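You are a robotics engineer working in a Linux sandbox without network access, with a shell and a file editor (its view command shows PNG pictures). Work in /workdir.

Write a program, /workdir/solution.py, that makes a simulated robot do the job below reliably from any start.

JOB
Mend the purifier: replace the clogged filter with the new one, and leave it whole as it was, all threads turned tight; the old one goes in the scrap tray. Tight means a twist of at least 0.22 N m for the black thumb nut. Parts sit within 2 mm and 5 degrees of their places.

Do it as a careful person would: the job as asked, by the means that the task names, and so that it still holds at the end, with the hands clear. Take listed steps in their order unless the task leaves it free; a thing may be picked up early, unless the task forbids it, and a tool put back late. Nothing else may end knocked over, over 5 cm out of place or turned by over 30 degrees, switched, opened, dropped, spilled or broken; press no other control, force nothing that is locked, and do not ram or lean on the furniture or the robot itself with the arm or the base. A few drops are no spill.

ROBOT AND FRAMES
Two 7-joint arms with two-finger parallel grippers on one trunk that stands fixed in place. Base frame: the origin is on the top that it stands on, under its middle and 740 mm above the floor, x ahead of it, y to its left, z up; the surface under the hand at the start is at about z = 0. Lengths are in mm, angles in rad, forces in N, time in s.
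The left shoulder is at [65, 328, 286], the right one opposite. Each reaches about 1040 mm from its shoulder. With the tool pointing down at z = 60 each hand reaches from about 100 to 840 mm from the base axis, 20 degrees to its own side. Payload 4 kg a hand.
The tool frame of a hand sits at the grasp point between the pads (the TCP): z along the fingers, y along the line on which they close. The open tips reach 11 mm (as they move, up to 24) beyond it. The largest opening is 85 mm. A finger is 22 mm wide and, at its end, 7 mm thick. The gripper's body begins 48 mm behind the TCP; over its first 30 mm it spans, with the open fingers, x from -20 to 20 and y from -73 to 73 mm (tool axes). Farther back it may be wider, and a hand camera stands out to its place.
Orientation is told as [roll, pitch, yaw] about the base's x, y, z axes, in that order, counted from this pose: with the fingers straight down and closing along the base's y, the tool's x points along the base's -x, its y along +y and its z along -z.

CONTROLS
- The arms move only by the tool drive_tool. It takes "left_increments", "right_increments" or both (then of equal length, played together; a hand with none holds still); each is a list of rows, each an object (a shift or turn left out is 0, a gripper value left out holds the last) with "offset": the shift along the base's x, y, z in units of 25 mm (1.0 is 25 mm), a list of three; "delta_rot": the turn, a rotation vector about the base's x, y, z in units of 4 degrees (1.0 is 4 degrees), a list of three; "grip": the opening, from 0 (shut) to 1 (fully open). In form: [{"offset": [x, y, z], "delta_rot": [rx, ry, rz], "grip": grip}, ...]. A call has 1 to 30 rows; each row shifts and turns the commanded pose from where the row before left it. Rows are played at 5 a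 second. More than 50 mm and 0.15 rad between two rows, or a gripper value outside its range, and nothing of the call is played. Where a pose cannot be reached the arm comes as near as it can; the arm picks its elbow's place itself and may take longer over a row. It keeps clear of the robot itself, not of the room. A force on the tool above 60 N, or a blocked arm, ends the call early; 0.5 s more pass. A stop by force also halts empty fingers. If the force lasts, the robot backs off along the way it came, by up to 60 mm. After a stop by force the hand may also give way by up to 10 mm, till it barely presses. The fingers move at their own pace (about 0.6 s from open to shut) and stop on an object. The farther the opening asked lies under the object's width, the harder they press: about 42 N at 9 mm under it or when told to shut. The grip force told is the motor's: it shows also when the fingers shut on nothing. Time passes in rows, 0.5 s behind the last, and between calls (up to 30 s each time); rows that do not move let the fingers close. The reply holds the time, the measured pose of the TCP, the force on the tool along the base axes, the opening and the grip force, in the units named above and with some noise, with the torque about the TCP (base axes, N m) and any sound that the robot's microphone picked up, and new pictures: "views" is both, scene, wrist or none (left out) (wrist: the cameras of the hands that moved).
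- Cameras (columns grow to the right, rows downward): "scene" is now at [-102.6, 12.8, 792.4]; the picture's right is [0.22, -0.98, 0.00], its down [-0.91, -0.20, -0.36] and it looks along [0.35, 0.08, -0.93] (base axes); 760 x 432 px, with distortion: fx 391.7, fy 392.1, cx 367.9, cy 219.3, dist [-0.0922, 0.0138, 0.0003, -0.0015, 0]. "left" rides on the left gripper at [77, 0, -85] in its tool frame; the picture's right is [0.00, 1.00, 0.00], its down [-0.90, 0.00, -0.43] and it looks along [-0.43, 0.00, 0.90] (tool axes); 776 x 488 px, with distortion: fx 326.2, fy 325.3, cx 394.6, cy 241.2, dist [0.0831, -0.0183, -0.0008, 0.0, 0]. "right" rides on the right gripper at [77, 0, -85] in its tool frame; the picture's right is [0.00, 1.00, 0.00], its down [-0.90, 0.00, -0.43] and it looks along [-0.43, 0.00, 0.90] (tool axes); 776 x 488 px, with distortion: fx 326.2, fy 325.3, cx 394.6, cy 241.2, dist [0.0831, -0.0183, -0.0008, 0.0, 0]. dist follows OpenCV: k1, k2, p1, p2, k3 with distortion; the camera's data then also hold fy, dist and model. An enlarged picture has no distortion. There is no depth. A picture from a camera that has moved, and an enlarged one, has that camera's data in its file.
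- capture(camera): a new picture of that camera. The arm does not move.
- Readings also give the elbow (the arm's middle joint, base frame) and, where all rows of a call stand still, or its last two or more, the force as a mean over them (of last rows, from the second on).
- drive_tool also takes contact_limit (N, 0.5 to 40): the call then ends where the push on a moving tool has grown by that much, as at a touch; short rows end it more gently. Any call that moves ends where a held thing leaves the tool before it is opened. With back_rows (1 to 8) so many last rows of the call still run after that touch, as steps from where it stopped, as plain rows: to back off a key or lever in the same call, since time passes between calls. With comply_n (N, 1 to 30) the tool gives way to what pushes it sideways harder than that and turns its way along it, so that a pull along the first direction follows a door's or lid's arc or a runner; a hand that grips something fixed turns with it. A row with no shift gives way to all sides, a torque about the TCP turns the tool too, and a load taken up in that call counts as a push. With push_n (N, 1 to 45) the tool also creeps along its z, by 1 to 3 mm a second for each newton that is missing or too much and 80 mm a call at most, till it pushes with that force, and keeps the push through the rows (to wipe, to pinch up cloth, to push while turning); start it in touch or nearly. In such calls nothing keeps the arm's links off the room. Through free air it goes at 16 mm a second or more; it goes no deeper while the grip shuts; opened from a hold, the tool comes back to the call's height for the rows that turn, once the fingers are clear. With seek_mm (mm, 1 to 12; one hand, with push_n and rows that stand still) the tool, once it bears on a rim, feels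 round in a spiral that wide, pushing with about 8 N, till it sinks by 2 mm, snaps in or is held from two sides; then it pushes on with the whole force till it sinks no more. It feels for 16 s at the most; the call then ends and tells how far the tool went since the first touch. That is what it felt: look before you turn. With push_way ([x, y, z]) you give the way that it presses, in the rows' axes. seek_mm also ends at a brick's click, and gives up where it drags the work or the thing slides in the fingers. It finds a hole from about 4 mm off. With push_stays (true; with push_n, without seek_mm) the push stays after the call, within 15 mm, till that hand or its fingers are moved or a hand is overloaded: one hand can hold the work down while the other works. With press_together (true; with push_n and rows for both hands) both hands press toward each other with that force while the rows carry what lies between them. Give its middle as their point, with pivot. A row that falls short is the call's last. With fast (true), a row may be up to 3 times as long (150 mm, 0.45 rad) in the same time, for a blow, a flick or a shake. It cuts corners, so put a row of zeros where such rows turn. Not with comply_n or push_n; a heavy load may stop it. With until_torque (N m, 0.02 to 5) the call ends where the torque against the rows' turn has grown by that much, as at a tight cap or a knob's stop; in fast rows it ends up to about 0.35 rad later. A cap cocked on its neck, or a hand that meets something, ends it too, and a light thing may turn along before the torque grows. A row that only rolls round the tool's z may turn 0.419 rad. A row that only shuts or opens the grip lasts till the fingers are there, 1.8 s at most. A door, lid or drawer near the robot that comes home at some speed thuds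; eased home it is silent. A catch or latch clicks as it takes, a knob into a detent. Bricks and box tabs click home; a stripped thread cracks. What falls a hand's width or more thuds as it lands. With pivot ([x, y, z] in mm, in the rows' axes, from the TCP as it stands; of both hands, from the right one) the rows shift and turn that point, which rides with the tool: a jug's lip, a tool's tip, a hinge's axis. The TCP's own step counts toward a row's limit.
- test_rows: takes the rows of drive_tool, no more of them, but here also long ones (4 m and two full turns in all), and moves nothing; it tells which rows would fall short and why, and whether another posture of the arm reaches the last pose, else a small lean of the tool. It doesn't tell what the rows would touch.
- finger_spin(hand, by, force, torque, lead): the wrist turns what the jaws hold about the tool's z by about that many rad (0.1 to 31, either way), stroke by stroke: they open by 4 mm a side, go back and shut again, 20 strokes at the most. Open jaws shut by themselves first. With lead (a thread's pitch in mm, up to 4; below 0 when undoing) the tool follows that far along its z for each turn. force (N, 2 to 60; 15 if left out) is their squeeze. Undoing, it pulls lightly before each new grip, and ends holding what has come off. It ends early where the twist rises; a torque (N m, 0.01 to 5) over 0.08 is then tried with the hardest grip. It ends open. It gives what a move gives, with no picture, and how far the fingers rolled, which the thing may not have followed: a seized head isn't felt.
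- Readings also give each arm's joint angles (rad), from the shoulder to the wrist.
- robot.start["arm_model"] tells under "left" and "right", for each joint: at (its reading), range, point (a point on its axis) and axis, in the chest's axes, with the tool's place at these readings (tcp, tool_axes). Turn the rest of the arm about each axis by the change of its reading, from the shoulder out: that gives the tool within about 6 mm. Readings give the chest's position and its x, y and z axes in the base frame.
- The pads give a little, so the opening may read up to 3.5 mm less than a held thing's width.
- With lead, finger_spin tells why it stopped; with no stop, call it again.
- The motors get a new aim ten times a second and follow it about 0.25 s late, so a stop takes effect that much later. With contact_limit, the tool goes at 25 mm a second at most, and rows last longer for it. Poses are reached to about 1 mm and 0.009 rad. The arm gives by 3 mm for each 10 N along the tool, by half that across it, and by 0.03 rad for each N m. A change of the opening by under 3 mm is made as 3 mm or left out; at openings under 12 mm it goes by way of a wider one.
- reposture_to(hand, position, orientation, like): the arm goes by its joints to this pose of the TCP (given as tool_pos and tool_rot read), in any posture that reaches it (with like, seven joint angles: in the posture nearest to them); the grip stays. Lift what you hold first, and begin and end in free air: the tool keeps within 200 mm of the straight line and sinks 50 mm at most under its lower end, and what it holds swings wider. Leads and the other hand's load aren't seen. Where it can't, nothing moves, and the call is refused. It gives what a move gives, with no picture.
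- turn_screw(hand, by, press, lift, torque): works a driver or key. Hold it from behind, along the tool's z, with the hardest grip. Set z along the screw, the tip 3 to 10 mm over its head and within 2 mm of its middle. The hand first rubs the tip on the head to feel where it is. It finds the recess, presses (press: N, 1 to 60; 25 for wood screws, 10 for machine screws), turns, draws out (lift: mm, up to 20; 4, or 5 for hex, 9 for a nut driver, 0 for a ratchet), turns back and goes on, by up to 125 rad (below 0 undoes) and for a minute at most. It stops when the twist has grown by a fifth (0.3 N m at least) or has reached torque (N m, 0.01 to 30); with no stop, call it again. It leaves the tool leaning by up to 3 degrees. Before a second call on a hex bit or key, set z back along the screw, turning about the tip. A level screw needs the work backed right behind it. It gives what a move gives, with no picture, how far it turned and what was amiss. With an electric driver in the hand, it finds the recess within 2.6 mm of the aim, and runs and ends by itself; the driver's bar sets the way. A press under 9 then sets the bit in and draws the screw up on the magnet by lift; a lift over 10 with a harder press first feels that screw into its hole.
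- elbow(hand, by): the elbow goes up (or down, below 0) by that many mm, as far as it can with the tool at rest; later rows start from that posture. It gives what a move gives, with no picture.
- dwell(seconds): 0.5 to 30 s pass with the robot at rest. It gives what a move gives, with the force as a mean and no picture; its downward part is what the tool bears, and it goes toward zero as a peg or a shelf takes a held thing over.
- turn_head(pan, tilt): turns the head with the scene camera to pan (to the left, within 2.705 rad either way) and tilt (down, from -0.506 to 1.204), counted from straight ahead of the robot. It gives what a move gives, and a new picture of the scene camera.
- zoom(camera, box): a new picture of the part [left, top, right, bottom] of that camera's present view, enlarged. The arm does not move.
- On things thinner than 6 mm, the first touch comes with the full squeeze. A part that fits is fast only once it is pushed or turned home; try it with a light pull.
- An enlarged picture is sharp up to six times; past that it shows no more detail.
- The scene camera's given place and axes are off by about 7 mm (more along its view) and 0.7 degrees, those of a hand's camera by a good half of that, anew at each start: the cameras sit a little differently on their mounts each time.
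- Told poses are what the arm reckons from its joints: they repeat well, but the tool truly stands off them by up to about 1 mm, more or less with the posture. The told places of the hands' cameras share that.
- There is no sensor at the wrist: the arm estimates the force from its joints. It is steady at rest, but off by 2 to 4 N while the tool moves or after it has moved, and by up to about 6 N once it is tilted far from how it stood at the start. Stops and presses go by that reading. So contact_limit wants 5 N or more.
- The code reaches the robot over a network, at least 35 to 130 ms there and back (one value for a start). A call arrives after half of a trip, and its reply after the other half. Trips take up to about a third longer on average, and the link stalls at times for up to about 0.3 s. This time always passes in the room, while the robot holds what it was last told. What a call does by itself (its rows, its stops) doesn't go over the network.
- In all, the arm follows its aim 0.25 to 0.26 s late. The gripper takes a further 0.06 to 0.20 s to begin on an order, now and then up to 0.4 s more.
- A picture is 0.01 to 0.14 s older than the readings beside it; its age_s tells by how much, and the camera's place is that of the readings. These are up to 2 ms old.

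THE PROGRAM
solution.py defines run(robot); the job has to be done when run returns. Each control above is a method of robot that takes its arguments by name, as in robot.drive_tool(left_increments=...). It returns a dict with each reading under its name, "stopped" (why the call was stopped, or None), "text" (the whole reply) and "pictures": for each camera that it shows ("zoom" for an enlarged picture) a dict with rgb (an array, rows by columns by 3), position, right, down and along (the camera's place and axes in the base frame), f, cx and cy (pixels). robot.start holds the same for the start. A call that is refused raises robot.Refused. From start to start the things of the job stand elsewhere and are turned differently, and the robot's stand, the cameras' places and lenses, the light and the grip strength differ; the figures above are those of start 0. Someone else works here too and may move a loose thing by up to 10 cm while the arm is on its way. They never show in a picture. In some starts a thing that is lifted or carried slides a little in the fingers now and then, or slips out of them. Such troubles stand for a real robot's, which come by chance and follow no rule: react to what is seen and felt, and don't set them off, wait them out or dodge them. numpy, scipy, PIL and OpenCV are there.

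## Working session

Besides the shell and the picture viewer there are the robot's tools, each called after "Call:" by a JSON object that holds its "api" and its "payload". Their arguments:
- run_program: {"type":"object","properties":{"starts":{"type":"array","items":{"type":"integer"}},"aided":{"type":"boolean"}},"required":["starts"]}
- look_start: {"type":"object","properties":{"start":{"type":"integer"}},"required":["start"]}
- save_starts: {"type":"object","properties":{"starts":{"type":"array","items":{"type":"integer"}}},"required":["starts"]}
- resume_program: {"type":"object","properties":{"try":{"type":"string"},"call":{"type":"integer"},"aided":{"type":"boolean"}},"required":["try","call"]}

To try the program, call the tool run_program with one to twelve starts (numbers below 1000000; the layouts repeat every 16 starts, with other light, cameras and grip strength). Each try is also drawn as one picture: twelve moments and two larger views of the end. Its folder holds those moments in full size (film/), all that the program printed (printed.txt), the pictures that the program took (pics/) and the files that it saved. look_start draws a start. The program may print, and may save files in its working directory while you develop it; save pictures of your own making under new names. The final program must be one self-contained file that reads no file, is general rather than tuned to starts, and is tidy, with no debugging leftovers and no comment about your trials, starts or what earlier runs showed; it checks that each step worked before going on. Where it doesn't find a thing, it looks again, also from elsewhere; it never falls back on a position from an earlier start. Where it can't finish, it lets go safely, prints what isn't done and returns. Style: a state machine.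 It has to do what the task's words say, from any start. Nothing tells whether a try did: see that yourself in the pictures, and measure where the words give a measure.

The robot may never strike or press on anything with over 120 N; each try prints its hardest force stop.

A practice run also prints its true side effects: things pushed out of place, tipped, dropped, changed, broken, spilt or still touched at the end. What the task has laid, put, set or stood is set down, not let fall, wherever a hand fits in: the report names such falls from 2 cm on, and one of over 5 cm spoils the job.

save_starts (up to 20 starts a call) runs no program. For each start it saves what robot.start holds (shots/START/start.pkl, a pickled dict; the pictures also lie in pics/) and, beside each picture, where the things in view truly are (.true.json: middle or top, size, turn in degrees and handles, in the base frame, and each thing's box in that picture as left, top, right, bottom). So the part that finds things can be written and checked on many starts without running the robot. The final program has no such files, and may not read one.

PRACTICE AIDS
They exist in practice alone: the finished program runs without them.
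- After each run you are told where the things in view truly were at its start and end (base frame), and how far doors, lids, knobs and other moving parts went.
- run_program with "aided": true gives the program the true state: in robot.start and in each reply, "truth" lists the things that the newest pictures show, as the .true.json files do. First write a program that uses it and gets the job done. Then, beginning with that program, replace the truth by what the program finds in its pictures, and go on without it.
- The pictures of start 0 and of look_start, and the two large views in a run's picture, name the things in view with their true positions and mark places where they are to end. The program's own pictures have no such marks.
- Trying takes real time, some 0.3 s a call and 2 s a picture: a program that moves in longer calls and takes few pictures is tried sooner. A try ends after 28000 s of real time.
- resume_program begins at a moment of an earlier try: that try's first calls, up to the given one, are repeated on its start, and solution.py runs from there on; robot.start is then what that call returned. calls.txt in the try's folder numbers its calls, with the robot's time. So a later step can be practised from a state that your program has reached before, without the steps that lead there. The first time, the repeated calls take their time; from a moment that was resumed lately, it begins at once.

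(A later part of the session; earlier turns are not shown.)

```bash
cd /workdir && cat src/c_vision.py src/d_room.py
```

```text
# ---------------------------------------------------------------- seeing

class View:
    """A picture, scaled so that the grey table is about 1, with the place of its camera."""

    def __init__(self, picture, mount=np.zeros(6)):
        rgb = np.asarray(picture["rgb"], np.float32)
        some = rgb[::4, ::4].reshape(-1, 3)
        top = some.max(1)
        grey = some[(top > 45) & (some.min(1) > 0.72 * top)]
        self.rgb = rgb / (np.median(grey, 0) if len(grey) > 200 else np.float32(120))
        self.hidden = np.zeros(rgb.shape[:2], np.uint8)
        self.told_origin = np.asarray(picture["position"], float)
        self.told_axes = np.column_stack([picture[k] for k in ("right", "down", "along")])
        self.focal = np.array([picture["f"], picture.get("fy", picture["f"])])
        self.centre = np.array([picture["cx"], picture["cy"]])
        self.dist = np.asarray(picture.get("dist", np.zeros(5)), float)
        self.grains = {}
        self.remount(mount)

    def remount(self, mount):
        """Correct the camera's told place by a shift and a turn in its own axes."""
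        self.origin = self.told_origin + self.told_axes @ mount[:3]
        self.axes = self.told_axes @ Rotation.from_rotvec(mount[3:]).as_matrix()

    def project(self, points):
        """Pixels of points; those out of the lens's field land outside the picture."""
        local = (points - self.origin) @ self.axes
        depth = np.maximum(local[..., 2], 1e-6)
        x, y = np.clip(local[..., 0] / depth, -1.6, 1.6), np.clip(local[..., 1] / depth, -1.2, 1.2)
        k1, k2, p1, p2, k3 = self.dist
        r2 = x * x + y * y
        gain = 1 + r2 * (k1 + r2 * (k2 + r2 * k3))
        u = x * gain + 2 * p1 * x * y + p2 * (r2 + 2 * x * x)
        v = y * gain + 2 * p2 * x * y + p1 * (r2 + 2 * y * y)
        return np.where(local[..., 2:] > 1.0, np.stack([u, v], -1) * self.focal + self.centre, -1000.0)

    def scale(self, point):
        """Pixels per millimetre at a point."""
        return self.focal[0] / length(point - self.origin)

    def hide(self, points):
        """Leave out of account what lies behind the convex body with these corners."""
        cv2.fillConvexPoly(self.hidden, cv2.convexHull(self.project(points).astype(np.int32)), 1)

    def sample(self, pixels, image=None):
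        """Colours at a two-dimensional array of pixels, and which of them are in plain sight."""
        pixels = pixels.astype(np.float32)
        image = self.rgb if image is None else image
        values = cv2.remap(image, pixels, None, cv2.INTER_LINEAR, borderMode=cv2.BORDER_REPLICATE)
        return values, cv2.remap(self.hidden, pixels, None, cv2.INTER_NEAREST, borderValue=1) == 0

    def agreement(self, pixels, across, blur):
        """From -1 to 1: whether clear edges near the pixels lie square to the directions `across`."""
        if blur not in self.grains:
            soft = cv2.GaussianBlur(np.sqrt(self.rgb), (0, 0), 0.8)
            down, right = np.gradient(soft, axis=(0, 1))
            products = np.dstack([(a * b).mean(-1) for a, b in ((right, right), (down, down), (right, down))])
            xx, yy, xy = np.moveaxis(cv2.GaussianBlur(products, (0, 0), blur), -1, 0)
            self.grains[blur] = np.dstack([xx - yy, 2 * xy]) / (xx + yy + FAINT_EDGE ** 2)[..., None]
        grain, visible = self.sample(pixels, self.grains[blur])
        x, y = across.T
        return grain[..., 0] * (x * x - y * y) + grain[..., 1] * 2 * x * y, visible


FAINT_EDGE = 0.005      # change per pixel of the root of the brightness


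def traced(view, thing, place):
    """A thing's outline: its points, their pixels, the directions out across it there, and which show."""
    points, directions, seen = thing.outline(place, view.origin)
    pixels = view.project(points)
    along = view.project(points + 0.3 * directions) - pixels
    along /= length(along)[:, None] + 1e-9
    return points, pixels, np.stack([-along[:, 1], along[:, 0]], 1), seen


def correlate(image, kernel):
    return cv2.filter2D(image.astype(np.float32), -1, kernel.astype(np.float32),
                        borderType=cv2.BORDER_CONSTANT)


def peaks(score, least, most):
    """Indices of the highest local maxima."""
    found = np.argwhere((score == ndimage.maximum_filter(score, 9)) & (score > least))
    return sorted(map(tuple, found), key=lambda index: -score[index])[:most]


def guess_slab(view, slab, centre, reach):
    """Rough places at which the picture shows a patch of the slab's colour and shape."""
    step = 3.0
    grid = level_grid(centre * FLAT, reach + 100, step)
    colours, visible = view.sample(view.project(grid + slab.rim * UP))
    brightest = colours.max(-1)
    visible &= brightest > 0.15
    likeness = np.clip((colours @ slab.tint / (brightest + 0.1) - 0.08) / 0.2, 0, 1)
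    likeness = np.where(visible, likeness - 0.35, 0.0)
    window = level_grid(np.zeros(3), 115, step)
    yaws = np.arange(0, math.pi / (2 if slab.half[0] == slab.half[1] else 1), math.radians(6))
    scores = []
    for yaw in yaws:
        distance = slab.distance(Place(np.zeros(3), yaw), window)
        inside = (distance < 0) & (length(window) >= slab.covered)
        margin = (distance > 0) & (distance < 14)
        scores.append(correlate(likeness, inside / inside.sum() - margin / margin.sum()))
    best, which = np.max(scores, 0), np.argmax(scores, 0)
    return [Place(grid[index], yaws[which[index]]) for index in peaks(best, 0.2, 5)]


def guess_part(view, part, centre, reach, attitudes, floor):
    """Rough places at which the picture shows the part's edges.

    `attitudes` are the pairs of yaw and tilt to try; `floor` gives the height of what lies under points.
    """
    step, tile = 2.0, min(reach, 40.0)
    guesses = []
    for middle in level_grid(centre * FLAT, reach - tile, 2 * tile).reshape(-1, 3):
        grid = level_grid(middle, tile, step)
        grid[..., 2] = floor(grid)
        if not view.sample(view.project(grid))[1].any():
            continue
        blur = max(1.0, round(step * view.scale(middle)) / 2)
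        for yaw, tilt in attitudes:
            place = part.resting(middle, floor(middle), yaw, tilt)
            points, _, across, seen = traced(view, part, place)
            middles = grid + part.rise(tilt) * UP
            pixels = view.project(middles.reshape(-1, 1, 3) + (points - place.position)[seen][::2])
            agreement, visible = view.agreement(pixels, across[seen][::2], blur)
            score = (agreement * visible).sum(1) / np.maximum(visible.sum(1), 0.6 * visible.shape[1])
            score = score.reshape(grid.shape[:2])
            guesses += [Place(middles[index], yaw, tilt, score[index]) for index in peaks(score, 0.2, 2)]
    best = []
    for guess in sorted(guesses, key=lambda place: -place.support):
        if len(best) < 8 and all(length(guess.position - other.position) > 6 or guess.axis @ other.axis < 0.9
                                 for other in best):
            best.append(guess)
    return best


def match_edges(view, thing, place, reach):
    """For each point of the outline, the picture's edge within `reach` pixels across it.

    Gives the edges' pixels, the directions across them, which were found and which were in sight.
    """
    _, pixels, across, seen = traced(view, thing, place)
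    along = across[:, ::-1] * [1, -1]
    steps = np.arange(-reach - 2, reach + 2.1, 0.5)
    lines = pixels[:, None] + across[:, None] * steps[:, None]
    samples = [view.sample(lines + along[:, None] * side) for side in (-1.5, 0.0, 1.5)]
    colours, visible = np.mean([s[0] for s in samples], 0), samples[1][1]
    if thing.tint:
        slope, faintest = -ndimage.gaussian_filter1d(colours @ thing.tint, 1.6, axis=1, order=1), 0.015
    else:
        change = ndimage.gaussian_filter1d(np.sqrt(colours), 1.6, axis=1, order=1)
        slope, faintest = np.sqrt((change ** 2).mean(-1)), 0.003
    before, here, after = slope[:, 3:-5], slope[:, 4:-4], slope[:, 5:-3]
    merit = np.where((here > before) & (here >= after), here, 0.0) * np.exp(-(steps[4:-4] / reach) ** 2)
    rows, best = np.arange(len(pixels)), merit.argmax(1)
    before, here, after = before[rows, best], here[rows, best], after[rows, best]
    between = np.clip(0.5 * (before - after) / np.minimum(before - 2 * here + after, -1e-9), -1, 1)
    edges = pixels + across * (steps[best + 4] + 0.5 * between)[:, None]
    seen &= visible[:, len(steps) // 2 - 4:len(steps) // 2 + 5].all(1)
    found = seen & (merit[rows, best] > 0) & (here > faintest)
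    found &= view.agreement(edges[None], across, 1.0)[0][0] > 0.3
    return edges, across, found, seen


def edge_misses(view, thing, place, matched):
    """How many pixels each point of the outline lies off its matched edge."""
    edges, across, found, _ = matched
    return np.sum((view.project(thing.outline(place, view.origin)[0]) - edges) * across, 1) * found


def fit(views, thing, start, doubt):
    """The place near `start` at which the thing's outline lies best on the pictures' edges.

    `doubt` tells how far x, y, z, yaw and tilt may be off.
    """
    def place(state):
        return Place(state[:3], *state[3:])

    def misses(state):
        return [edge_misses(view, thing, place(state), found) for view, found in zip(views, matched)]

    state = origin = np.append(start.position, [start.yaw, start.tilt])
    slack = max(1.0, *(thing.roughness * view.scale(start.position) for view in views))
    for reach in np.array([6.0, 4.0, 2.5]) + 2 * (slack - 1):
        matched = [match_edges(view, thing, place(state), reach) for view in views]
        state = least_squares(lambda s: np.concatenate([*misses(s), (s - origin) / doubt]), state,
                              x_scale=doubt, loss="cauchy", f_scale=max(0.5, reach / 4), max_nfev=12).x
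    matched = [match_edges(view, thing, place(state), reach) for view in views]
    support = min(np.sum(found & (np.abs(miss) < slack)) / max(seen.sum(), 30)
                  for (_, _, found, seen), miss in zip(matched, misses(state)))
    return Place(state[:3], *state[3:], support)


def calibrate(views, places):
    """A hand camera's mount error and the housing's place, from views of it from several sides.

    Also gives the worst view's typical miss in pixels.
    """
    matched = [match_edges(view, HOUSING, place, 2.5) for view, place in zip(views, places)]
    state = np.concatenate([np.zeros(6), places[0].position[:2], [places[0].yaw]])
    scale = np.array([6.0, 6.0, 6.0, 0.012, 0.012, 0.012, 5.0, 5.0, 0.05])

    def housing(state):
        return Place(np.append(state[6:8], 0.0), state[8])

    def misses(state):
        for view in views:
            view.remount(state[:6])
        return [edge_misses(view, HOUSING, housing(state), found) for view, found in zip(views, matched)]

    for softness in (5.0, 1.0, 0.4):
        state = least_squares(lambda s: np.concatenate([*misses(s), s[:6] / scale[:6]]), state,
                              x_scale=scale, loss="cauchy", f_scale=softness, max_nfev=30).x
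    return state[:6], housing(state), max(np.percentile(np.abs(miss), 70) for miss in misses(state))


# ---------------------------------------------------------------- the room

def tool_axes(poses):
    """Tool axes of poses, each given as [x, y, z, yaw, lean about the closing axis]."""
    poses = np.asarray(poses)
    matrices = Rotation.from_euler("yz", poses.reshape(-1, 5)[:, [4, 3]]).as_matrix()
    return (matrices @ TOOL_DOWN).reshape(*poses.shape[:-1], 3, 3)


def finger_reach(gap):
    """How far the fingertips stand beyond the grasp point."""
    return 25.0 - gap ** 2 / 640


def hand_balls(gap):
    """Balls that cover the hand, its camera and the wrist: x, y, z in the tool's axes, and radius."""
    half, tip = gap / 2, finger_reach(gap)
    finger = np.array([[6, half + 3, tip - 5, 5], [-6, half + 3, tip - 5, 5], [0, half + 7, tip - 22, 11],
                       [0, half + 11, -25, 15], [0, 0.4 * half + 38, -60, 20]])
    body = [[78, 0, -95, 30], [0, 0, -90, 44], [0, 0, -140, 46], [0, 0, -195, 48], [0, 0, -250, 48],
            [0, 0, -310, 52]]
    return np.vstack([finger, finger * [1, -1, 1, 1], body])


class Room:
    """Where the table is bare, and what the hand has to keep clear of."""

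    STEP, LAYER = 4.0, 14.0
    REACH = 520.0
    CENTRE = np.array([150.0, 0.0, 0.0])
    CLUTTER_FOOT, CLUTTER_SLOPE, CLUTTER_TOP, CLUTTER_MARGIN = 40.0, 3.2, 280.0, 5.0

    def __init__(self, view, places, shoulders):
        """Map the table from a view of the scene; `places` tells where the job's things are."""
        self.places = places
        self.posts = [(np.zeros(3), 46.0, 230.0), (230 * UP, 40.0, 900.0)]    # foot, radius, top
        self.posts += [(shoulder * FLAT, 48.0, 330.0) for shoulder in shoulders]
        self.grid = level_grid(self.CENTRE, self.REACH, self.STEP)
        for thing, place in places.items():
            rim = (thing.outline(place, view.origin)[0] - place.position) * FLAT * 1.2 + place.position * FLAT
            view.hide(np.vstack([rim, rim + (thing.top(place) + 8) * UP]))
        view.hide(places[HOUSING].position + 110 * UP + 30 * circle(12))
        pixels = view.project(self.grid)
        known = cv2.remap(view.hidden, pixels.astype(np.float32), None, cv2.INTER_NEAREST) > 0
        for foot, radius, _ in self.posts:
            if foot[2] == 0:
                view.hide(np.vstack([foot + (radius + 12) * circle(12) + z * UP for z in (0, 330)]))
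        visible = view.sample(pixels)[1]
        samples = [view.sample(view.project(self.grid + offset))[0] for offset in 1.4 * circle(4)]
        colours = cv2.GaussianBlur(np.mean(samples, 0), (0, 0), 0.7)
        light = colours.mean(-1)
        change = np.hypot(*np.gradient(np.log(light + 0.05), self.STEP))
        plain = visible & (change < 0.011) & (np.ptp(colours, axis=-1) < 0.18 * light)
        labels, _ = ndimage.label(ndimage.binary_opening(plain, iterations=2))
        beside = labels[ndimage.binary_dilation(known, iterations=4) & (labels > 0)]
        counts = np.bincount(beside, minlength=1)
        table = np.isin(labels, np.flatnonzero(counts > 0.15 * counts.max())) & (labels > 0)
        level = np.median(light[table]) if table.any() else 1.0
        bare = self.opened(self.closed(table | known, 10), 10)
        tall = self.opened(self.closed(visible & ~bare & (light > 0.6 * level), 30), 30) & ~bare
        self.bare_depth = self.depth(bare) - self.depth(~bare)
        self.clutter_distance = self.distance_from_clutter(tall, view.origin)

    def distance_from_clutter(self, tall, eye):
        """Distances, layer by layer, from what fills the cells that tall things hide from the eye.

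        Such things are taken to rise steeply from the edge that faces the eye.
        """
        away = (self.grid - eye) * FLAT
        away /= length(away)[..., None] + 1e-9
        heights = np.arange(0, 2 * self.CLUTTER_TOP, self.LAYER)
        setbacks = np.maximum(heights - self.CLUTTER_FOOT, 0) / self.CLUTTER_SLOPE
        filled = np.dstack([tall & (self.at(1.0 * tall, self.grid - setback * away) > 0.5) for setback in setbacks])
        filled[..., heights > self.CLUTTER_TOP] = False
        filled[0, 0, 0] = True
        return ndimage.distance_transform_edt(~filled, (self.STEP, self.STEP, self.LAYER))

    def depth(self, mask):
        """How far each cell lies inside the mask."""
        return ndimage.distance_transform_edt(mask) * self.STEP

    def opened(self, mask, radius):
        return self.depth(self.depth(mask) <= radius) <= radius

    def closed(self, mask, radius):
        return ~self.opened(~mask, radius)

    def at(self, field, points):
        cells = (points - self.grid[0, 0]) / [self.STEP, self.STEP, self.LAYER]
        return ndimage.map_coordinates(field, np.moveaxis(cells, -1, 0)[:field.ndim], order=1, mode="nearest")

    def clearance(self, poses, gap, worked_on=()):
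        """The least distance between the hand at each pose and anything but the parts worked on."""
        hand = hand_balls(gap)
        balls = poses[..., None, :3] + np.einsum("...ij,bj->...bi", tool_axes(poses), hand[:, :3])
        height = balls[..., 2]
        gaps = [self.at(self.clutter_distance, balls) - self.CLUTTER_MARGIN]
        for foot, radius, top in self.posts:
            aside = length((balls - foot) * FLAT) - radius
            gaps.append(np.maximum(aside, np.maximum(height - top, foot[2] - height)))
        blocks = [(thing.distance(place, balls), thing.top(place), thing is TRAY)
                  for thing, place in self.places.items() if thing not in worked_on]
        blocks.append((length((balls - self.places[HOUSING].position) * FLAT) - ROD_RADIUS, ROD_TOP, False))
        for aside, top, hollow in blocks:
            aside = np.abs(aside + 2) - 2 if hollow else aside
            gaps.append(np.hypot(np.maximum(aside, 0), np.maximum(height - top, 0)))
        gaps.append(np.where(hand[:, 3] >= 20, height, np.inf))
        return (np.min(gaps, 0) - hand[:, 3]).min(-1)

    def parking_spots(self, part, shoulder):
        """Bare spots for a part: first those that are roomy, handy for an arm and near the purifier."""
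        points = self.grid[::3, ::3].reshape(-1, 3)
        free = [self.at(self.bare_depth, points) - 10, self.at(self.clutter_distance, points) - 35]
        free += [length(points - foot) - radius - 30 for foot, radius, _ in self.posts]
        apart = {thing: thing.distance(place, points) for thing, place in self.places.items() if thing is not part}
        free = np.min(free + list(apart.values()), 0) - part.radius
        way = length(points - self.places[HOUSING].position)
        merit = np.minimum(free, 50) - 0.12 * way
        merit -= 0.5 * np.maximum(np.abs(length(points - shoulder * FLAT) - 460) - 170, 0)
        for thing, distance in apart.items():
            if isinstance(thing, Part):
                merit -= 0.5 * np.maximum(80 + part.radius - distance, 0)
        merit[(free < 12) | (way > 380)] = -np.inf
        while merit.max() > -np.inf:
            spot = points[merit.argmax()]
            yield spot
            merit[length(points - spot) < 45] = -np.inf
```

```bash
cd /workdir && cat src/e_arm.py
```

```text
# ---------------------------------------------------------------- moving

class Setback(Exception):
    """A step did not work; the state machine recovers and takes it up again."""


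class NoWay(Setback):
    """This arm cannot get there."""


@dataclass
class Station:
    """A point on the tool's axis, between the pads, that the hand is to come down on."""
    point: np.ndarray
    gap: float = 85.0       # of the fingers there
    depth: float = 0.0      # how far the point lies beyond the grasp point
    worked_on: tuple = ()   # parts that the hand is meant to come close to
    roll: float = None      # the last joint's angle there, if it matters

    def poses(self, yaws, lean):
        poses = np.array([[*self.point, yaw, lean] for yaw in yaws])
        poses[:, :3] -= self.depth * tool_axes(poses)[..., 2]
        return poses


@dataclass
class Load:
    """A part in the fingers."""
    part: Part
    axis: np.ndarray        # the part's, in the tool's axes
    along: float            # from the part's middle along its axis to the point between the pads
    lean: float             # of the hand, for setting it down

    @property
    def depth(self):
        return pad_depth(self.part)

    def place(self, pose):
        """Where the part is when the hand is at this pose, unless it has slid."""
        axes = tool_axes(pose)
        axis = axes @ self.axis
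        return Place(pose[:3] + self.depth * axes[:, 2] - self.along * axis,
                     math.atan2(axis[1], axis[0]), math.acos(np.clip(axis[2], -1, 1)))


def pad_depth(part):
    """How far beyond the grasp point the middle of the pads' ends lies, when they hold that part."""
    return finger_reach(2 * part.radius) - 11.0


def raised(pose, height):
    """The same pose at another height."""
    return np.concatenate([pose[:2], [height], pose[3:]])


def rows_through(poses):
    """One row of drive_tool for each step from pose to pose."""
    axes = Rotation.from_matrix(tool_axes(poses))
    turns = np.degrees((axes[1:] * axes[:-1].inv()).as_rotvec()) / 4
    shifts = np.diff(np.asarray(poses)[:, :3], axis=0) / 25
    return [{"offset": shift.tolist(), "delta_rot": turn.tolist()} for shift, turn in zip(shifts, turns)]


class Arm:
    """One arm with its hand and camera. Poses are [x, y, z, yaw, lean]."""

    TRAVEL = 165.0          # the grasp point's height between places, at which a part clears the rod
    WRIST = 310.0           # from the grasp point back to the wrist
    FULL_OPENING = 85.0

    def __init__(self, robot, side):
        self.robot, self.side = robot, side
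        self.sign = 1 if side == "right" else -1
        model = robot.start["arm_model"][side]
        self.shoulder = np.array([*model["point"][0][:2], 0.0]) + robot.start["chest position"]
        self.mount = np.zeros(6)
        self.calibrated = False
        self.load = None
        self.reading = robot.start
        self.forget_aim()

    # what the arm tells

    def read(self, name):
        return np.array(self.reading[f"{self.side}_{name}"], float)

    @property
    def gap(self):
        return float(self.read("finger_gap"))

    @property
    def pose(self):
        _, pitch, yaw = self.read("tool_rot")
        return np.append(self.read("tool_pos"), [yaw, pitch])

    def forget_aim(self):
        """Take the measured pose for the commanded one, after a move that ended on its own."""
        self.aim, self.aim_roll = self.pose, self.read("tool_rot")[0]

    def spans(self, part):
        return abs(self.gap - 2 * part.radius + 0.7) < 3.5

    def call(self, control, **arguments):
        """Use a control that moves the arm; gives why it was stopped, if it was."""
        self.reading = getattr(self.robot, control)(**arguments)
        stopped = self.reading["stopped"]
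        if self.load and (not self.spans(self.load.part) or "left the tool" in (stopped or "")):
            part, self.load = self.load.part, None
            self.forget_aim()
            raise Setback(f"the {part.name} has slipped out of the fingers")
        return stopped

    def look(self):
        """A view from the hand's camera, with the fingers and their load left out."""
        view = View(self.robot.capture(camera=self.side)["pictures"][self.side], self.mount)
        axes, half, tip = tool_axes(self.pose), self.gap / 2, finger_reach(self.gap)
        for side in (-1, 1):
            corners = [[x, side * y, z] for x in (-14, 14)
                       for y, z in ((half - 2, tip), (half + 10, tip), (half - 2, -40), (half + 45, -40))]
            view.hide(self.pose[:3] + np.array(corners) @ axes.T)
        if self.load:
            part, place = self.load.part, self.load.place(self.pose)
            ends = [(part.radius + 2) * circle(16) + end * (part.height / 2 + 3) * UP for end in (-1, 1)]
            view.hide(place.position + np.vstack(ends) @ place.axes.T)
        return view

    # plain moves

    def drive(self, poses, opening=None, **options):
        """Play one row for each pose; gives why the move ended early, if it did."""
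        rows = rows_through([self.aim, *poses])
        level = -math.degrees(self.aim_roll) / 4 * turning(self.aim[3], self.aim[4])[:, 0]
        rows[0]["delta_rot"] = (rows[0]["delta_rot"] + level).tolist()
        if opening is not None:
            rows[0]["grip"] = min(opening / self.FULL_OPENING, 1.0)
        for first in range(0, len(rows), 30):
            stopped = self.call("drive_tool", **{f"{self.side}_increments": rows[first:first + 30]}, **options)
            if stopped:
                self.forget_aim()
                return stopped
        self.aim, self.aim_roll = np.array(poses[-1], float), 0.0
        return None

    def steps_to(self, waypoints, stride):
        """Poses along the waypoints, at most a stride apart, easing out at the end."""
        chain = np.array([self.aim, *waypoints])
        legs = np.diff(chain, axis=0)
        lengths = np.maximum(length(legs[:, :3]) / stride, length(legs[:, 3:]) / 0.125) + 1e-6
        marks = np.append(0.0, np.cumsum(lengths))
        whole = math.ceil(marks[-1])
        stops = np.linspace(0, marks[-1], whole + 1)[1:]
        if whole > 1:
            stops = np.insert(stops, -1, marks[-1] * (1 - 0.3 / whole))
        return np.stack([np.interp(stops, marks, column) for column in chain.T], 1)

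    def move(self, *waypoints, opening=None, stride=28.0):
        """Go through free air, and make sure that the hand arrived."""
        stopped = self.drive(self.steps_to(waypoints, stride), opening)
        if stopped or length(self.offset()[:3]) > 6 or length(self.offset()[3:]) > 0.08:
            self.forget_aim()
            raise Setback(f"the {self.side} hand did not arrive ({stopped or 'it fell short'})")

    def offset(self):
        """How far the hand stands off its aim."""
        offset = self.pose - self.aim
        offset[3] = wrapped(offset[3])
        return offset

    def settle(self, pose):
        """Go to a nearby pose and trim the hand's place to within a fraction of a millimetre."""
        self.move(pose, stride=20.0)
        for _ in range(3):
            if length(self.offset()[:2]) < 0.5 and abs(self.offset()[2]) < 0.8:
                break
            self.aim[:3] += 0.6 * self.offset()[:3]
            self.move(pose)

    def rise(self, height=TRAVEL):
        if self.aim[2] < height - 1:
            self.move(raised(self.aim, height), stride=25.0)

    def feel_down(self, height, limit):
        """Sink to a height, slowly at the end; gives whether something was touched on the way."""
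        start = self.aim[2]
        slow = max(min(start - height, 18.0), 0.1)
        heights = np.concatenate([np.arange(start, height + slow, -5.0)[1:],
                                  np.linspace(height + slow, height, math.ceil(slow / 2.5) + 1)])
        return bool(self.drive([raised(self.aim, z) for z in heights], contact_limit=limit))

    def grip(self, opening):
        self.drive([self.aim], opening)

    def park(self):
        """Go up and fold the arm away over its own side."""
        self.drive(self.steps_to([raised(self.aim, max(self.aim[2], 400.0))], 35.0))
        self.call("reposture_to", hand=self.side, position=(self.shoulder + [340, 0, 330]).tolist(),
                  orientation=[0.0, 0.5, math.pi], like=[0.0, -0.15, 0.0, 1.1, 0.0, 1.7, 0.0])
        self.forget_aim()
        self.grip(20.0)

    # planning

    def wrist_offset(self, poses):
        return poses[..., :3] - self.WRIST * tool_axes(poses)[..., 2] - self.shoulder

    def wrist_roll(self, poses):
        """The last joint's angle, about, at poses that are reached from the present one."""
        here, there = self.wrist_offset(self.aim), self.wrist_offset(poses)
        swing = np.arctan2(there[..., 1], there[..., 0]) - math.atan2(here[1], here[0])
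        return self.read("joint angles")[6] + self.sign * (poses[..., 3] - self.aim[3] - swing)

    def clearance(self, room, poses, gap, worked_on=()):
        """The hand's clearance in the room and from the other arm, which stands upright on its shoulder."""
        hand = hand_balls(gap)
        balls = poses[..., None, :3] + np.einsum("...ij,bj->...bi", tool_axes(poses), hand[:, :3])
        other = length((balls - self.shoulder * [1, -1, 1]) * FLAT) - hand[:, 3] - 52
        return np.minimum(room.clearance(poses, gap, worked_on), other.min(-1))

    def stances(self, room, station, yaw, lean):
        """Poses at a station as (cost, pose), leaving out those that cannot work. Without a yaw, any will do."""
        if yaw is None:
            yaws = self.aim[3] + np.arange(-28, 29) * math.radians(15)
        else:
            yaws = self.aim[3] + wrapped(yaw - self.aim[3]) + np.array([-2, 0, 2]) * math.pi
        poses = station.poses(yaws, lean)
        rise = np.maximum(self.TRAVEL - poses[0, 2], 0)
        shaft = np.array([poses + [0, 0, share * rise, 0, 0] for share in (0.0, 0.2, 0.5, 1.0)])
        free = self.clearance(room, shaft, station.gap, station.worked_on).min(0)
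        stretch = length(self.wrist_offset(shaft))
        roll = self.wrist_roll(poses)
        cost = (np.maximum(30 - free, 0) / 8 + np.maximum(8 - free, 0) + np.maximum(285 - stretch.min(0), 0) / 12
                + 2 * np.maximum(np.abs(roll) - 2, 0) + 4 * abs(lean) + 3 * lean ** 2)
        if station.roll is not None:
            cost += 3 * np.abs(roll - station.roll)
        usable = (free > 0) & (stretch.min(0) > 246) & (stretch.max(0) < 710) & (np.abs(roll) < 3.0)
        return list(zip(cost[usable], poses[usable]))

    def routes(self, room, start, goal, gap):
        """Lists of waypoints that lead to a pose through clear air: a few that differ, the best first."""
        share = np.linspace(0, 1, 6)[1:, None]
        points = level_grid(np.array([250.0, 0.0, 0.0]), 270, 90.0).reshape(-1, 3)
        vias = [(start + goal) / 2]
        for point, lift, turn in itertools.product(points, (0.0, 120.0), (0.0, 0.5, 1.0)):
            vias.append([*point[:2], vias[0][2] + lift, *(start + turn * (goal - start))[3:]])
        vias = np.array(vias)
        paths = np.concatenate([start + share * (vias - start)[:, None],
                                vias[:, None] + share * (goal - vias)[:, None]], 1)
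        free = self.clearance(room, paths[:, :-1], gap)
        stretch = length(self.wrist_offset(paths))
        cost = (length((vias - start)[:, :3]) + length((goal - vias)[:, :3])) / 100
        cost += (np.maximum(45 - free, 0) ** 2).sum(1) / 400 + np.maximum(290 - stretch, 0).sum(1) / 30
        cost[(free.min(1) < 0) | (stretch.min(1) < 246) | (stretch.max(1) > 710)] = np.inf
        for _ in range(3):
            best = cost.argmin()
            if cost[best] < np.inf:
                yield list(paths[best])
            cost[length((vias - vias[best])[:, :3]) < 100] = np.inf

    def can_follow(self, waypoints):
        rows = rows_through([self.aim, *waypoints])
        return "fall short" not in self.robot.test_rows(**{f"{self.side}_increments": rows})["text"]

    def way_to(self, room, station, pose, before=()):
        """Waypoints to above a pose at a station, tested down to that pose itself; or None."""
        above = raised(pose, max(pose[2], self.TRAVEL))
        for route in self.routes(room, before[-1] if before else self.aim, above, station.gap):
            if self.can_follow([*before, *route, pose]):
                return route
        return None

    def approach(self, room, station, grasps=((None, 0.0, 0.0),), onward=None):
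        """Go above a station, in a stance that also lets the hand go on to the onward one.

        Each grasp gives a yaw (or None), a lean, and the lean for later; gives that of the one chosen.
        """
        choices = []
        for yaw, lean, later in grasps:
            seconds = self.stances(room, onward, None, later) if onward else [(6 * later ** 2, None)]
            for (cost, first), (more, second) in itertools.product(self.stances(room, station, yaw, lean), seconds):
                turn = abs(first[3] - self.aim[3]) + (abs(second[3] - first[3]) if onward else 0)
                choices.append((cost + more + 0.25 * turn, first, second, later))
        failed, ways = [], {}
        for _, first, second, later in sorted(choices, key=lambda choice: choice[0]):
            if any(pose is not None and length((pose - bad)[3:] * [1, 3]) < 0.3 and length((pose - bad)[:3]) < 20
                   for bad in failed for pose in (first, second)):
                continue
            if len(failed) > 30:
                break
            if tuple(first) not in ways:
                ways[tuple(first)] = self.way_to(room, station, first)
            way = ways[tuple(first)]
            if way is None:
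                failed.append(first)
            elif onward and not self.way_to(room, onward, second, [*way, first, way[-1]]):
                failed.append(second)
            else:
                self.move(*way, opening=None if self.load else station.gap)
                return later
        raise NoWay(f"no way for the {self.side} hand to {np.round(station.point).tolist()}")
```

```bash
cd /workdir && cat src_v1/f_task_b.py; cat src_v1/c_vision.py | sed -n 60,260p
```

```text
# ---------------------------------------------------------------- the job

class Mender:
    """The state machine: each state is a method that gives the next state."""

    TRAVEL = 165.0          # the grasp point's height between places
    LEANS = (0.0, 0.18, -0.18, 0.32, -0.32, 0.46, -0.46, 0.6, -0.6)
    TRIES = 6
    TIGHT = 0.32            # N m, with a margin over what the job asks

    def __init__(self, robot):
        self.robot = robot
        self.arms = [Arm(robot, side) for side in ("left", "right")]
        self.arm = None
        self.room = None
        self.places = {}
        self.stack = [OLD_FILTER, GUARD, NUT]   # what sits on the rod, from below
        self.held = None
        self.steps = [
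            (self.survey, "find the purifier, the new filter and the tray"),
            (self.measure, "measure the purifier's place"),
            (self.undo_nut, "undo the thumb nut and set it aside"),
            (self.lift_guard, "take the guard off"),
            (self.scrap_old_filter, "put the clogged filter in the scrap tray"),
            (self.fit_new_filter, "put the new filter on"),
            (self.fit_guard, "put the guard back"),
            (self.fit_nut, "put the thumb nut back"),
            (self.tighten, "turn the thumb nut tight"),
            (self.withdraw, "take the hand clear")]

    def run(self):
        for index, (state, _) in enumerate(self.steps):
            for attempt in range(self.TRIES):
                try:
                    if attempt:
                        self.regroup()
                    state()
                    break
                except (Setback, self.robot.Refused) as why:
                    print(f"{state.__name__}: {why}")
            else:
                print("Not done:", "; ".join(task for _, task in self.steps[index:]))
                return
        print("The purifier is mended.")

    # states

    def survey(self):
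        for arm in self.arms:
            arm.park()
            arm.grip(20.0)
        view = View(self.robot.turn_head(pan=0.0, tilt=1.204)["pictures"]["scene"])
        for thing in (HOUSING, TRAY, NEW_FILTER):
            place = find(view, thing, Room.CENTRE, 380, 8.0)
            if place is None:
                raise Setback(f"the {thing.name} is not in sight")
            place.position = view.origin + (place.position - view.origin) * view.origin[2] / (view.origin[2] - place.position[2])
            self.places[thing] = place
        self.arm, idle = self.arms[::-1] if self.places[HOUSING].position[1] > 0 else self.arms
        self.posts = [(np.zeros(3), 46.0, 230.0), (230 * UP, 40.0, 900.0),
                      (self.arm.shoulder * [1, 1, 0], 48.0, 330.0), (idle.shoulder * [1, 1, 0], 48.0, 680.0)]
        self.scene = view
        self.room = Room(view, self.places, self.posts)

    def measure(self):
        arm, views, places = self.arm, [], []
        arm.mount = np.zeros(6)
        for roll, height in ((-1.7, 240.0), (-1.7, 160.0), (0.0, 200.0), (1.7, 160.0), (1.7, 240.0)):
            station = Station(self.places[HOUSING].position + height * UP, height, (), roll, 3.0)
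            arm.approach(self.room, station, opening=85.0)
            view = arm.look()
            place = find(view, HOUSING, self.places[HOUSING].position * [1, 1, 0], 130, 8.0)
            if place is None:
                raise Setback("the purifier is not in sight")
            if places:
                place.yaw = places[0].yaw + wrapped(place.yaw - places[0].yaw, math.pi / 2)
            self.places[HOUSING] = Place(place.position * [1, 1, 0], place.yaw)
            views.append(view)
            places.append(place)
        mount, place, worst = calibrate(views, places)
        if worst > 1.0:
            raise Setback("the views of the purifier disagree")
        arm.mount = mount
        self.note(HOUSING, place)

    def undo_nut(self):
        arm = self.arm
        if NUT in self.stack:
            self.reach_nut(116.5)
            arm.grip(0.0)
            self.check_grip(NUT)
            for _ in range(10):
                stopped = arm.call("finger_spin", hand=arm.side, by=-25.0, force=25.0, lead=-THREAD_PITCH)
                arm.forget_aim()
                if stopped and "come off" in stopped:
                    break
            else:
                raise Setback("the nut does not come off")
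            arm.grip(0.0)
            self.lift(NUT)
        self.set_aside(NUT)

    def lift_guard(self):
        if GUARD in self.stack:
            self.pick(GUARD)
        self.set_aside(GUARD)

    def scrap_old_filter(self):
        self.pick(OLD_FILTER, TRAY)
        self.put(OLD_FILTER, TRAY)

    def fit_new_filter(self):
        self.pick(NEW_FILTER, HOUSING)
        self.put(NEW_FILTER, HOUSING)

    def fit_guard(self):
        self.pick(GUARD, HOUSING)
        self.put(GUARD, HOUSING)

    def fit_nut(self):
        self.pick(NUT, HOUSING)
        self.put(NUT, HOUSING)

    def tighten(self):
        arm = self.arm
        for _ in range(8):
            stopped = arm.call("finger_spin", hand=arm.side, by=25.0, force=20.0, lead=THREAD_PITCH, torque=0.25)
            arm.forget_aim()
            if stopped:
                break
        arm.rise(self.TRAVEL, 56.0)
        self.reach_nut(119.0)
        for _ in range(2):
            arm.grip(0.0)
            arm.call("dwell", seconds=2.0)
            for _ in range(3):
                arm.drive([arm.aim - [0, 0, 0, 0.03 * k, 0] for k in (1, 2, 3)], push_n=10.0)
                arm.call("dwell", seconds=2.0)
            arm.forget_aim()
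            arm.grip(56.0)
            arm.call("dwell", seconds=2.0)
            break

    def withdraw(self):
        self.arm.rise(260.0, 60.0)
        self.arm.look()

    def regroup(self):
        if self.arm:
            self.arm.rise(self.TRAVEL)

    # where things are

    def note(self, thing, place):
        self.places[thing] = place
        for part in self.stack:
            self.places[part] = Place(self.places[HOUSING].position + part.seat * UP)

    def observe(self, thing):
        """Look at a thing from where the hand is; gives how far it is from where it was thought."""
        thing = HOUSING if thing in self.stack else thing
        before = self.places[thing]
        place = find(self.arm.look(self.held), thing, before.position, 130)
        if place is None:
            raise Setback(f"the {thing.name} is not in sight")
        self.note(thing, place)
        return np.linalg.norm(place.position - before.position)

    def station_at(self, part):
        near = (HOUSING, *self.stack) if part in self.stack else (part,)
        return Station(self.places[part].position + part.hold * UP, self.TRAVEL, near)

    def station_for(self, part, home):
        floor = TRAY_FLOOR if home is TRAY else part.seat
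        near = (TRAY,) if home is TRAY else (HOUSING, *self.stack)
        return Station(self.places[home].position + (floor + part.hold) * UP, self.TRAVEL, (part, *near))

    # handling

    def above(self, point, height):
        return np.concatenate([point[:2], [height], self.arm.aim[3:]])

    def reach_nut(self, height):
        for _ in range(3):
            self.arm.approach(self.room, self.station_at(NUT), opening=NUT.opening)
            if self.observe(HOUSING) < 10:
                break
        self.arm.settle(self.above(self.places[HOUSING].position, 142.0))
        if self.arm.feel_down(height, 10.0):
            raise Setback("something is in the way of the fingers")

    def check_grip(self, part):
        if abs(self.arm.gap - 2 * part.radius) > 3.5:
            raise Setback(f"the {part.name} is not in the fingers")

    def lift(self, part):
        self.check_grip(part)
        self.held = part
        if part in self.stack:
            self.stack.remove(part)
        del self.places[part]
        self.arm.rise(self.TRAVEL)
        self.check_grip(part)

    def pick(self, part, home=None):
        arm = self.arm
        if self.held is part:
            return
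        leans = self.LEANS if part in (OLD_FILTER, NEW_FILTER) else (0.0,)
        for _ in range(4):
            onward = home and self.station_for(part, home)
            arm.approach(self.room, self.station_at(part), onward, leans, part.opening)
            if self.observe(part) > 12:
                continue
            close = self.places[part].position[2] + part.height + 32
            arm.settle(self.above(self.places[part].position, close))
            if self.observe(part) < 5:
                break
            arm.rise(self.TRAVEL)
        else:
            raise Setback(f"the {part.name} does not stay put")
        arm.settle(self.above(self.places[part].position, close))
        if arm.feel_down(self.station_at(part).point[2], 10.0):
            raise Setback(f"something is in the way round the {part.name}")
        arm.grip(0.0)
        self.lift(part)

    def lower(self, part, floor):
        """Sink till the held part rests; gives whether it rests on that floor."""
        for limit in (7.0, 11.0):
            touched = self.arm.feel_down(floor + part.hold - 6, limit)
            self.check_grip(part)
            self.held_height(part, floor)
            if touched and -3 < self.arm.pose[2] - part.hold - floor < (2.5 if floor == 97 else 10):
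                return True
        return False

    def held_height(self, part, floor):
        """The height of the held part's underside; if not on the floor, it may have slid in the fingers."""
        felt = self.arm.pose[:3] - part.hold * UP
        if abs(felt[2] - floor) < 1.5:
            return felt[2]
        view = self.arm.look()
        places = [fit(view, part, Place(felt - slide * UP), (0.3, 0.3, 4.0)) for slide in range(-3, 25, 3)]
        best = max(places, key=lambda place: place.support)
        return best.position[2] if best.support > 0.5 else felt[2]

    def release(self, part, floor):
        self.places[part] = Place(np.append(self.arm.pose[:2], floor))
        self.held = None
        self.arm.grip(min(part.opening, 2 * part.radius + 16))
        self.arm.rise(self.TRAVEL)

    def set_aside(self, part):
        arm = self.arm
        for spot in itertools.islice(self.room.parking_spots(part), 8):
            try:
                arm.approach(self.room, Station(spot + part.hold * UP, self.TRAVEL))
            except Setback:
                continue
            arm.move(raised(arm.aim, part.hold + 45))
            if self.lower(part, 0.0):
                self.release(part, 0.0)
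                self.observe(part)
                return
            arm.rise(self.TRAVEL)
        raise Setback(f"no room for the {part.name}")

    def put(self, part, home):
        arm = self.arm
        for _ in range(4):
            arm.approach(self.room, self.station_for(part, home), leans=(round(arm.aim[4], 2),))
            self.check_grip(part)
            if self.observe(home) < 12:
                break
        else:
            raise Setback(f"the {home.name} does not stay put")
        floor = TRAY_FLOOR if home is TRAY else 97.0 if part is NUT else part.seat
        clear = TRAY.height + 25 if home is TRAY else ROD_TOP + 20
        arm.settle(self.above(self.places[home].position, clear + part.hold))
        if not self.lower(part, floor):
            raise Setback(f"the {part.name} does not go home")
        if home is HOUSING:
            self.stack.append(part)
        if part is NUT:
            self.held = None
            self.note(HOUSING, self.places[HOUSING])
        else:
            self.release(part, floor)


def run(robot):
    Mender(robot).run()

def peaks(score, least, most):
    """Indices of the highest local maxima."""
    found = np.argwhere((score == ndimage.maximum_filter(score, 9)) & (score > least))
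    return sorted(map(tuple, found), key=lambda index: -score[index])[:most]


def guess_slab(view, slab, centre, reach):
    """Rough places at which the picture shows a patch of the slab's colour and shape."""
    step = 3.0
    grid = level_grid(centre, reach + 100, step)
    colours, visible = view.sample(view.project(grid + slab.height * UP))
    brightest = colours.max(-1)
    visible &= brightest > 0.25
    likeness = np.clip((colours @ slab.tint / (brightest + 0.1) - 0.08) / 0.2, 0, 1)
    likeness = np.where(visible, likeness - 0.35, 0.0)
    window = level_grid(np.zeros(3), 115, step)
    yaws = np.arange(0, math.pi / (2 if slab.half[0] == slab.half[1] else 1), math.radians(6))
    scores = []
    for yaw in yaws:
        distance = slab_distance(window, yaw, slab.half, slab.corner)
        inside = (distance < 0) & (np.linalg.norm(window, axis=-1) >= slab.covered)
        margin = (distance > 0) & (distance < 14)
        scores.append(correlate(likeness, inside / inside.sum() - margin / margin.sum()))
    best, which = np.max(scores, 0), np.argmax(scores, 0)
    return [Place(grid[index], yaws[which[index]]) for index in peaks(best, 0.25, 5)]


def guess_part(view, part, centre, reach):
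    """Rough places at which the picture shows the part's rings."""
    step = 1.25
    grid = level_grid(centre, reach + 45, step)
    window = level_grid(np.zeros(3), part.radius + 4, step)
    distance = np.linalg.norm(window, axis=-1)
    doubled = 2 * np.arctan2(window[..., 1], window[..., 0])
    score = 0.0
    for radius, height, _ in part.rings:
        colours, visible = view.sample(view.project(grid + height * UP))
        along_x, along_y = np.gradient(cv2.GaussianBlur(np.sqrt(colours), (0, 0), 1.0), step, axis=(0, 1))
        xx, yy, xy = (along_x ** 2).mean(-1), (along_y ** 2).mean(-1), (along_x * along_y).mean(-1)
        weight = visible / (xx + yy + 0.008 ** 2)
        ring = np.exp(-0.5 * ((distance - radius) / step) ** 2)
        ring /= ring.sum() * len(part.rings)
        score = (score + correlate((xx - yy) * weight, ring * np.cos(doubled))
                 + correlate(2 * xy * weight, ring * np.sin(doubled)))
    return [Place(grid[index]) for index in peaks(score, 0.2, 8)]


def match_edges(view, thing, position, yaw, reach):
    """For each point of the outline, the picture's edge within `reach` pixels across it.

    Gives the edges' pixels, the directions across them, which were found and which were in sight.
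    """
    points, normals, seen = thing.outline(position, yaw, view.origin)
    pixels = view.project(points)
    along = view.project(points + 0.3 * np.cross(UP, normals)) - pixels
    along /= np.linalg.norm(along, axis=1, keepdims=True) + 1e-9
    across = np.stack([along[:, 1], -along[:, 0]], 1)
    across *= np.sign(np.sum(across * (view.project(points + 0.3 * normals) - pixels), 1))[:, None]
    steps = np.arange(-reach - 2, reach + 2.1, 0.5)
    lines = pixels[:, None] + across[:, None] * steps[:, None]
    samples = [view.sample(lines + along[:, None] * side) for side in (-1.5, 0.0, 1.5)]
    colours, visible = np.mean([s[0] for s in samples], 0), samples[1][1]
    if thing.tint:
        slope, faintest = -ndimage.gaussian_filter1d(colours @ thing.tint, 1.6, axis=1, order=1), 0.015
    else:
        change = ndimage.gaussian_filter1d(np.sqrt(colours), 1.6, axis=1, order=1)
        slope, faintest = np.sqrt((change ** 2).mean(-1)), 0.003
    before, here, after = slope[:, 3:-5], slope[:, 4:-4], slope[:, 5:-3]
    merit = np.where((here > before) & (here >= after), here, 0.0) * np.exp(-(steps[4:-4] / reach) ** 2)
    rows, best = np.arange(len(points)), merit.argmax(1)
    before, here, after = before[rows, best], here[rows, best], after[rows, best]
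    between = np.clip(0.5 * (before - after) / np.minimum(before - 2 * here + after, -1e-9), -1, 1)
    seen &= visible[:, len(steps) // 2 - 4:len(steps) // 2 + 5].all(1)
    found = seen & (merit[rows, best] > 0) & (here > faintest)
    return pixels + across * (steps[best + 4] + 0.5 * between)[:, None], across, found, seen


def edge_misses(view, thing, position, yaw, edges):
    """How many pixels each point of the outline lies off its matched edge."""
    targets, across, found, _ = edges
    pixels = view.project(thing.outline(position, yaw, view.origin)[0])
    return np.sum((pixels - targets) * across, 1) * found


def fit(view, thing, start, doubt=(5.0, 5.0, 0.01), reaches=(6, 4, 2.5)):
    """The place near `start` at which the thing's outline lies best on the picture's edges."""
    origin = np.append(start.position, start.yaw)
    scale = np.append(doubt, 0.2)
    state = origin
    slack = max(1.0, thing.roughness * view.focal[0] / np.linalg.norm(start.position + thing.height * UP - view.origin))
    for reach in np.array(reaches) + 2 * (slack - 1):
        edges = match_edges(view, thing, state[:3], state[3], reach)
        state = least_squares(
            lambda s: np.append(edge_misses(view, thing, s[:3], s[3], edges), (s - origin) / scale),
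            state, x_scale=scale, loss="cauchy", f_scale=max(0.5, reach / 4), max_nfev=15).x
    edges = match_edges(view, thing, state[:3], state[3], reach)
    _, _, found, seen = edges
    close = found & (np.abs(edge_misses(view, thing, state[:3], state[3], edges)) < slack)
    return Place(state[:3], state[3], close.sum() / max(seen.sum(), 0.3 * len(seen)))


def colour_round(view, place, radius, height):
    """The middling colour on a level circle about a place."""
    circle = place.position + height * UP + radius * spokes(np.linspace(0, 2 * math.pi, 60))
    colours, visible = view.sample(view.project(circle[None]))
    return np.median(colours[visible] if visible.any() else colours[0], 0)


def looks_like(view, thing, place, level):
    """Whether the colours at a place, on that level, are the thing's own, not a look-alike's."""
    if thing is TRAY:
        return True
    if thing is HOUSING:    # its printed likenesses are dark on white paper
        return colour_round(view, place, 53, 32)[2] > 0.72 * colour_round(view, place, 92, 0)[2]
    face = colour_round(view, place, 0.6 * thing.rings[0][0], thing.height)
    around = colour_round(view, place, thing.radius + 14, thing.height / 2)
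    if level == 0 and around[2] > 1.4 * around[0]:
        return False
    if thing is OLD_FILTER:
        return face[0] > 1.3 * face[2]
    if np.ptp(face) > 0.25 * face.max() + 0.05:
        return False
    if thing is NUT:
        flank = colour_round(view, place, 0.85 * thing.radius, thing.height / 2)
        return min(face.mean(), flank.mean()) < 0.65 * max(around.max(), 0.6)
    if thing is NEW_FILTER:
        return face.min() > max(0.9, 1.4 * colour_round(view, place, 6, thing.height).mean())
    return face.mean() > 0.4


def find(view, thing, centre, reach, height_doubt=0.01):
    """The best place of the thing within reach of the centre and at its height, or None."""
    guesses = (guess_slab if thing.tint else guess_part)(view, thing, centre, reach)
    places = [fit(view, thing, guess, (5.0, 5.0, height_doubt)) for guess in guesses]
    places = [p for p in places if p.support >= 0.6 and looks_like(view, thing, p, centre[2])]
    return max(places, key=lambda p: p.support - np.linalg.norm(p.position - centre) / 2000, default=None)


def calibrate(views, places):
    """A hand camera's mount error and the housing's place, from views of it from several sides.

    Also gives the worst view's typical miss in pixels.
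    """
    edges = [match_edges(view, HOUSING, p.position, p.yaw, 2.5) for view, p in zip(views, places)]
    state = np.concatenate([np.zeros(6), places[0].position[:2], [places[0].yaw]])
    scale = np.array([6.0, 6.0, 6.0, 0.012, 0.012, 0.012, 5.0, 5.0, 0.05])

    def misses(state):
        for view in views:
            view.remount(state[:6])
        return [edge_misses(view, HOUSING, np.append(state[6:8], 0.0), state[8], matched)
                for view, matched in zip(views, edges)]

    for softness in (5.0, 1.0, 0.4):
        state = least_squares(lambda s: np.concatenate([*misses(s), s[:6] / scale[:6]]), state,
                              x_scale=scale, loss="cauchy", f_scale=softness, max_nfev=30).x
    worst = max(np.percentile(np.abs(miss), 70) for miss in misses(state))
    return state[:6], Place(np.append(state[6:8], 0.0), state[8], 1.0), worst
```

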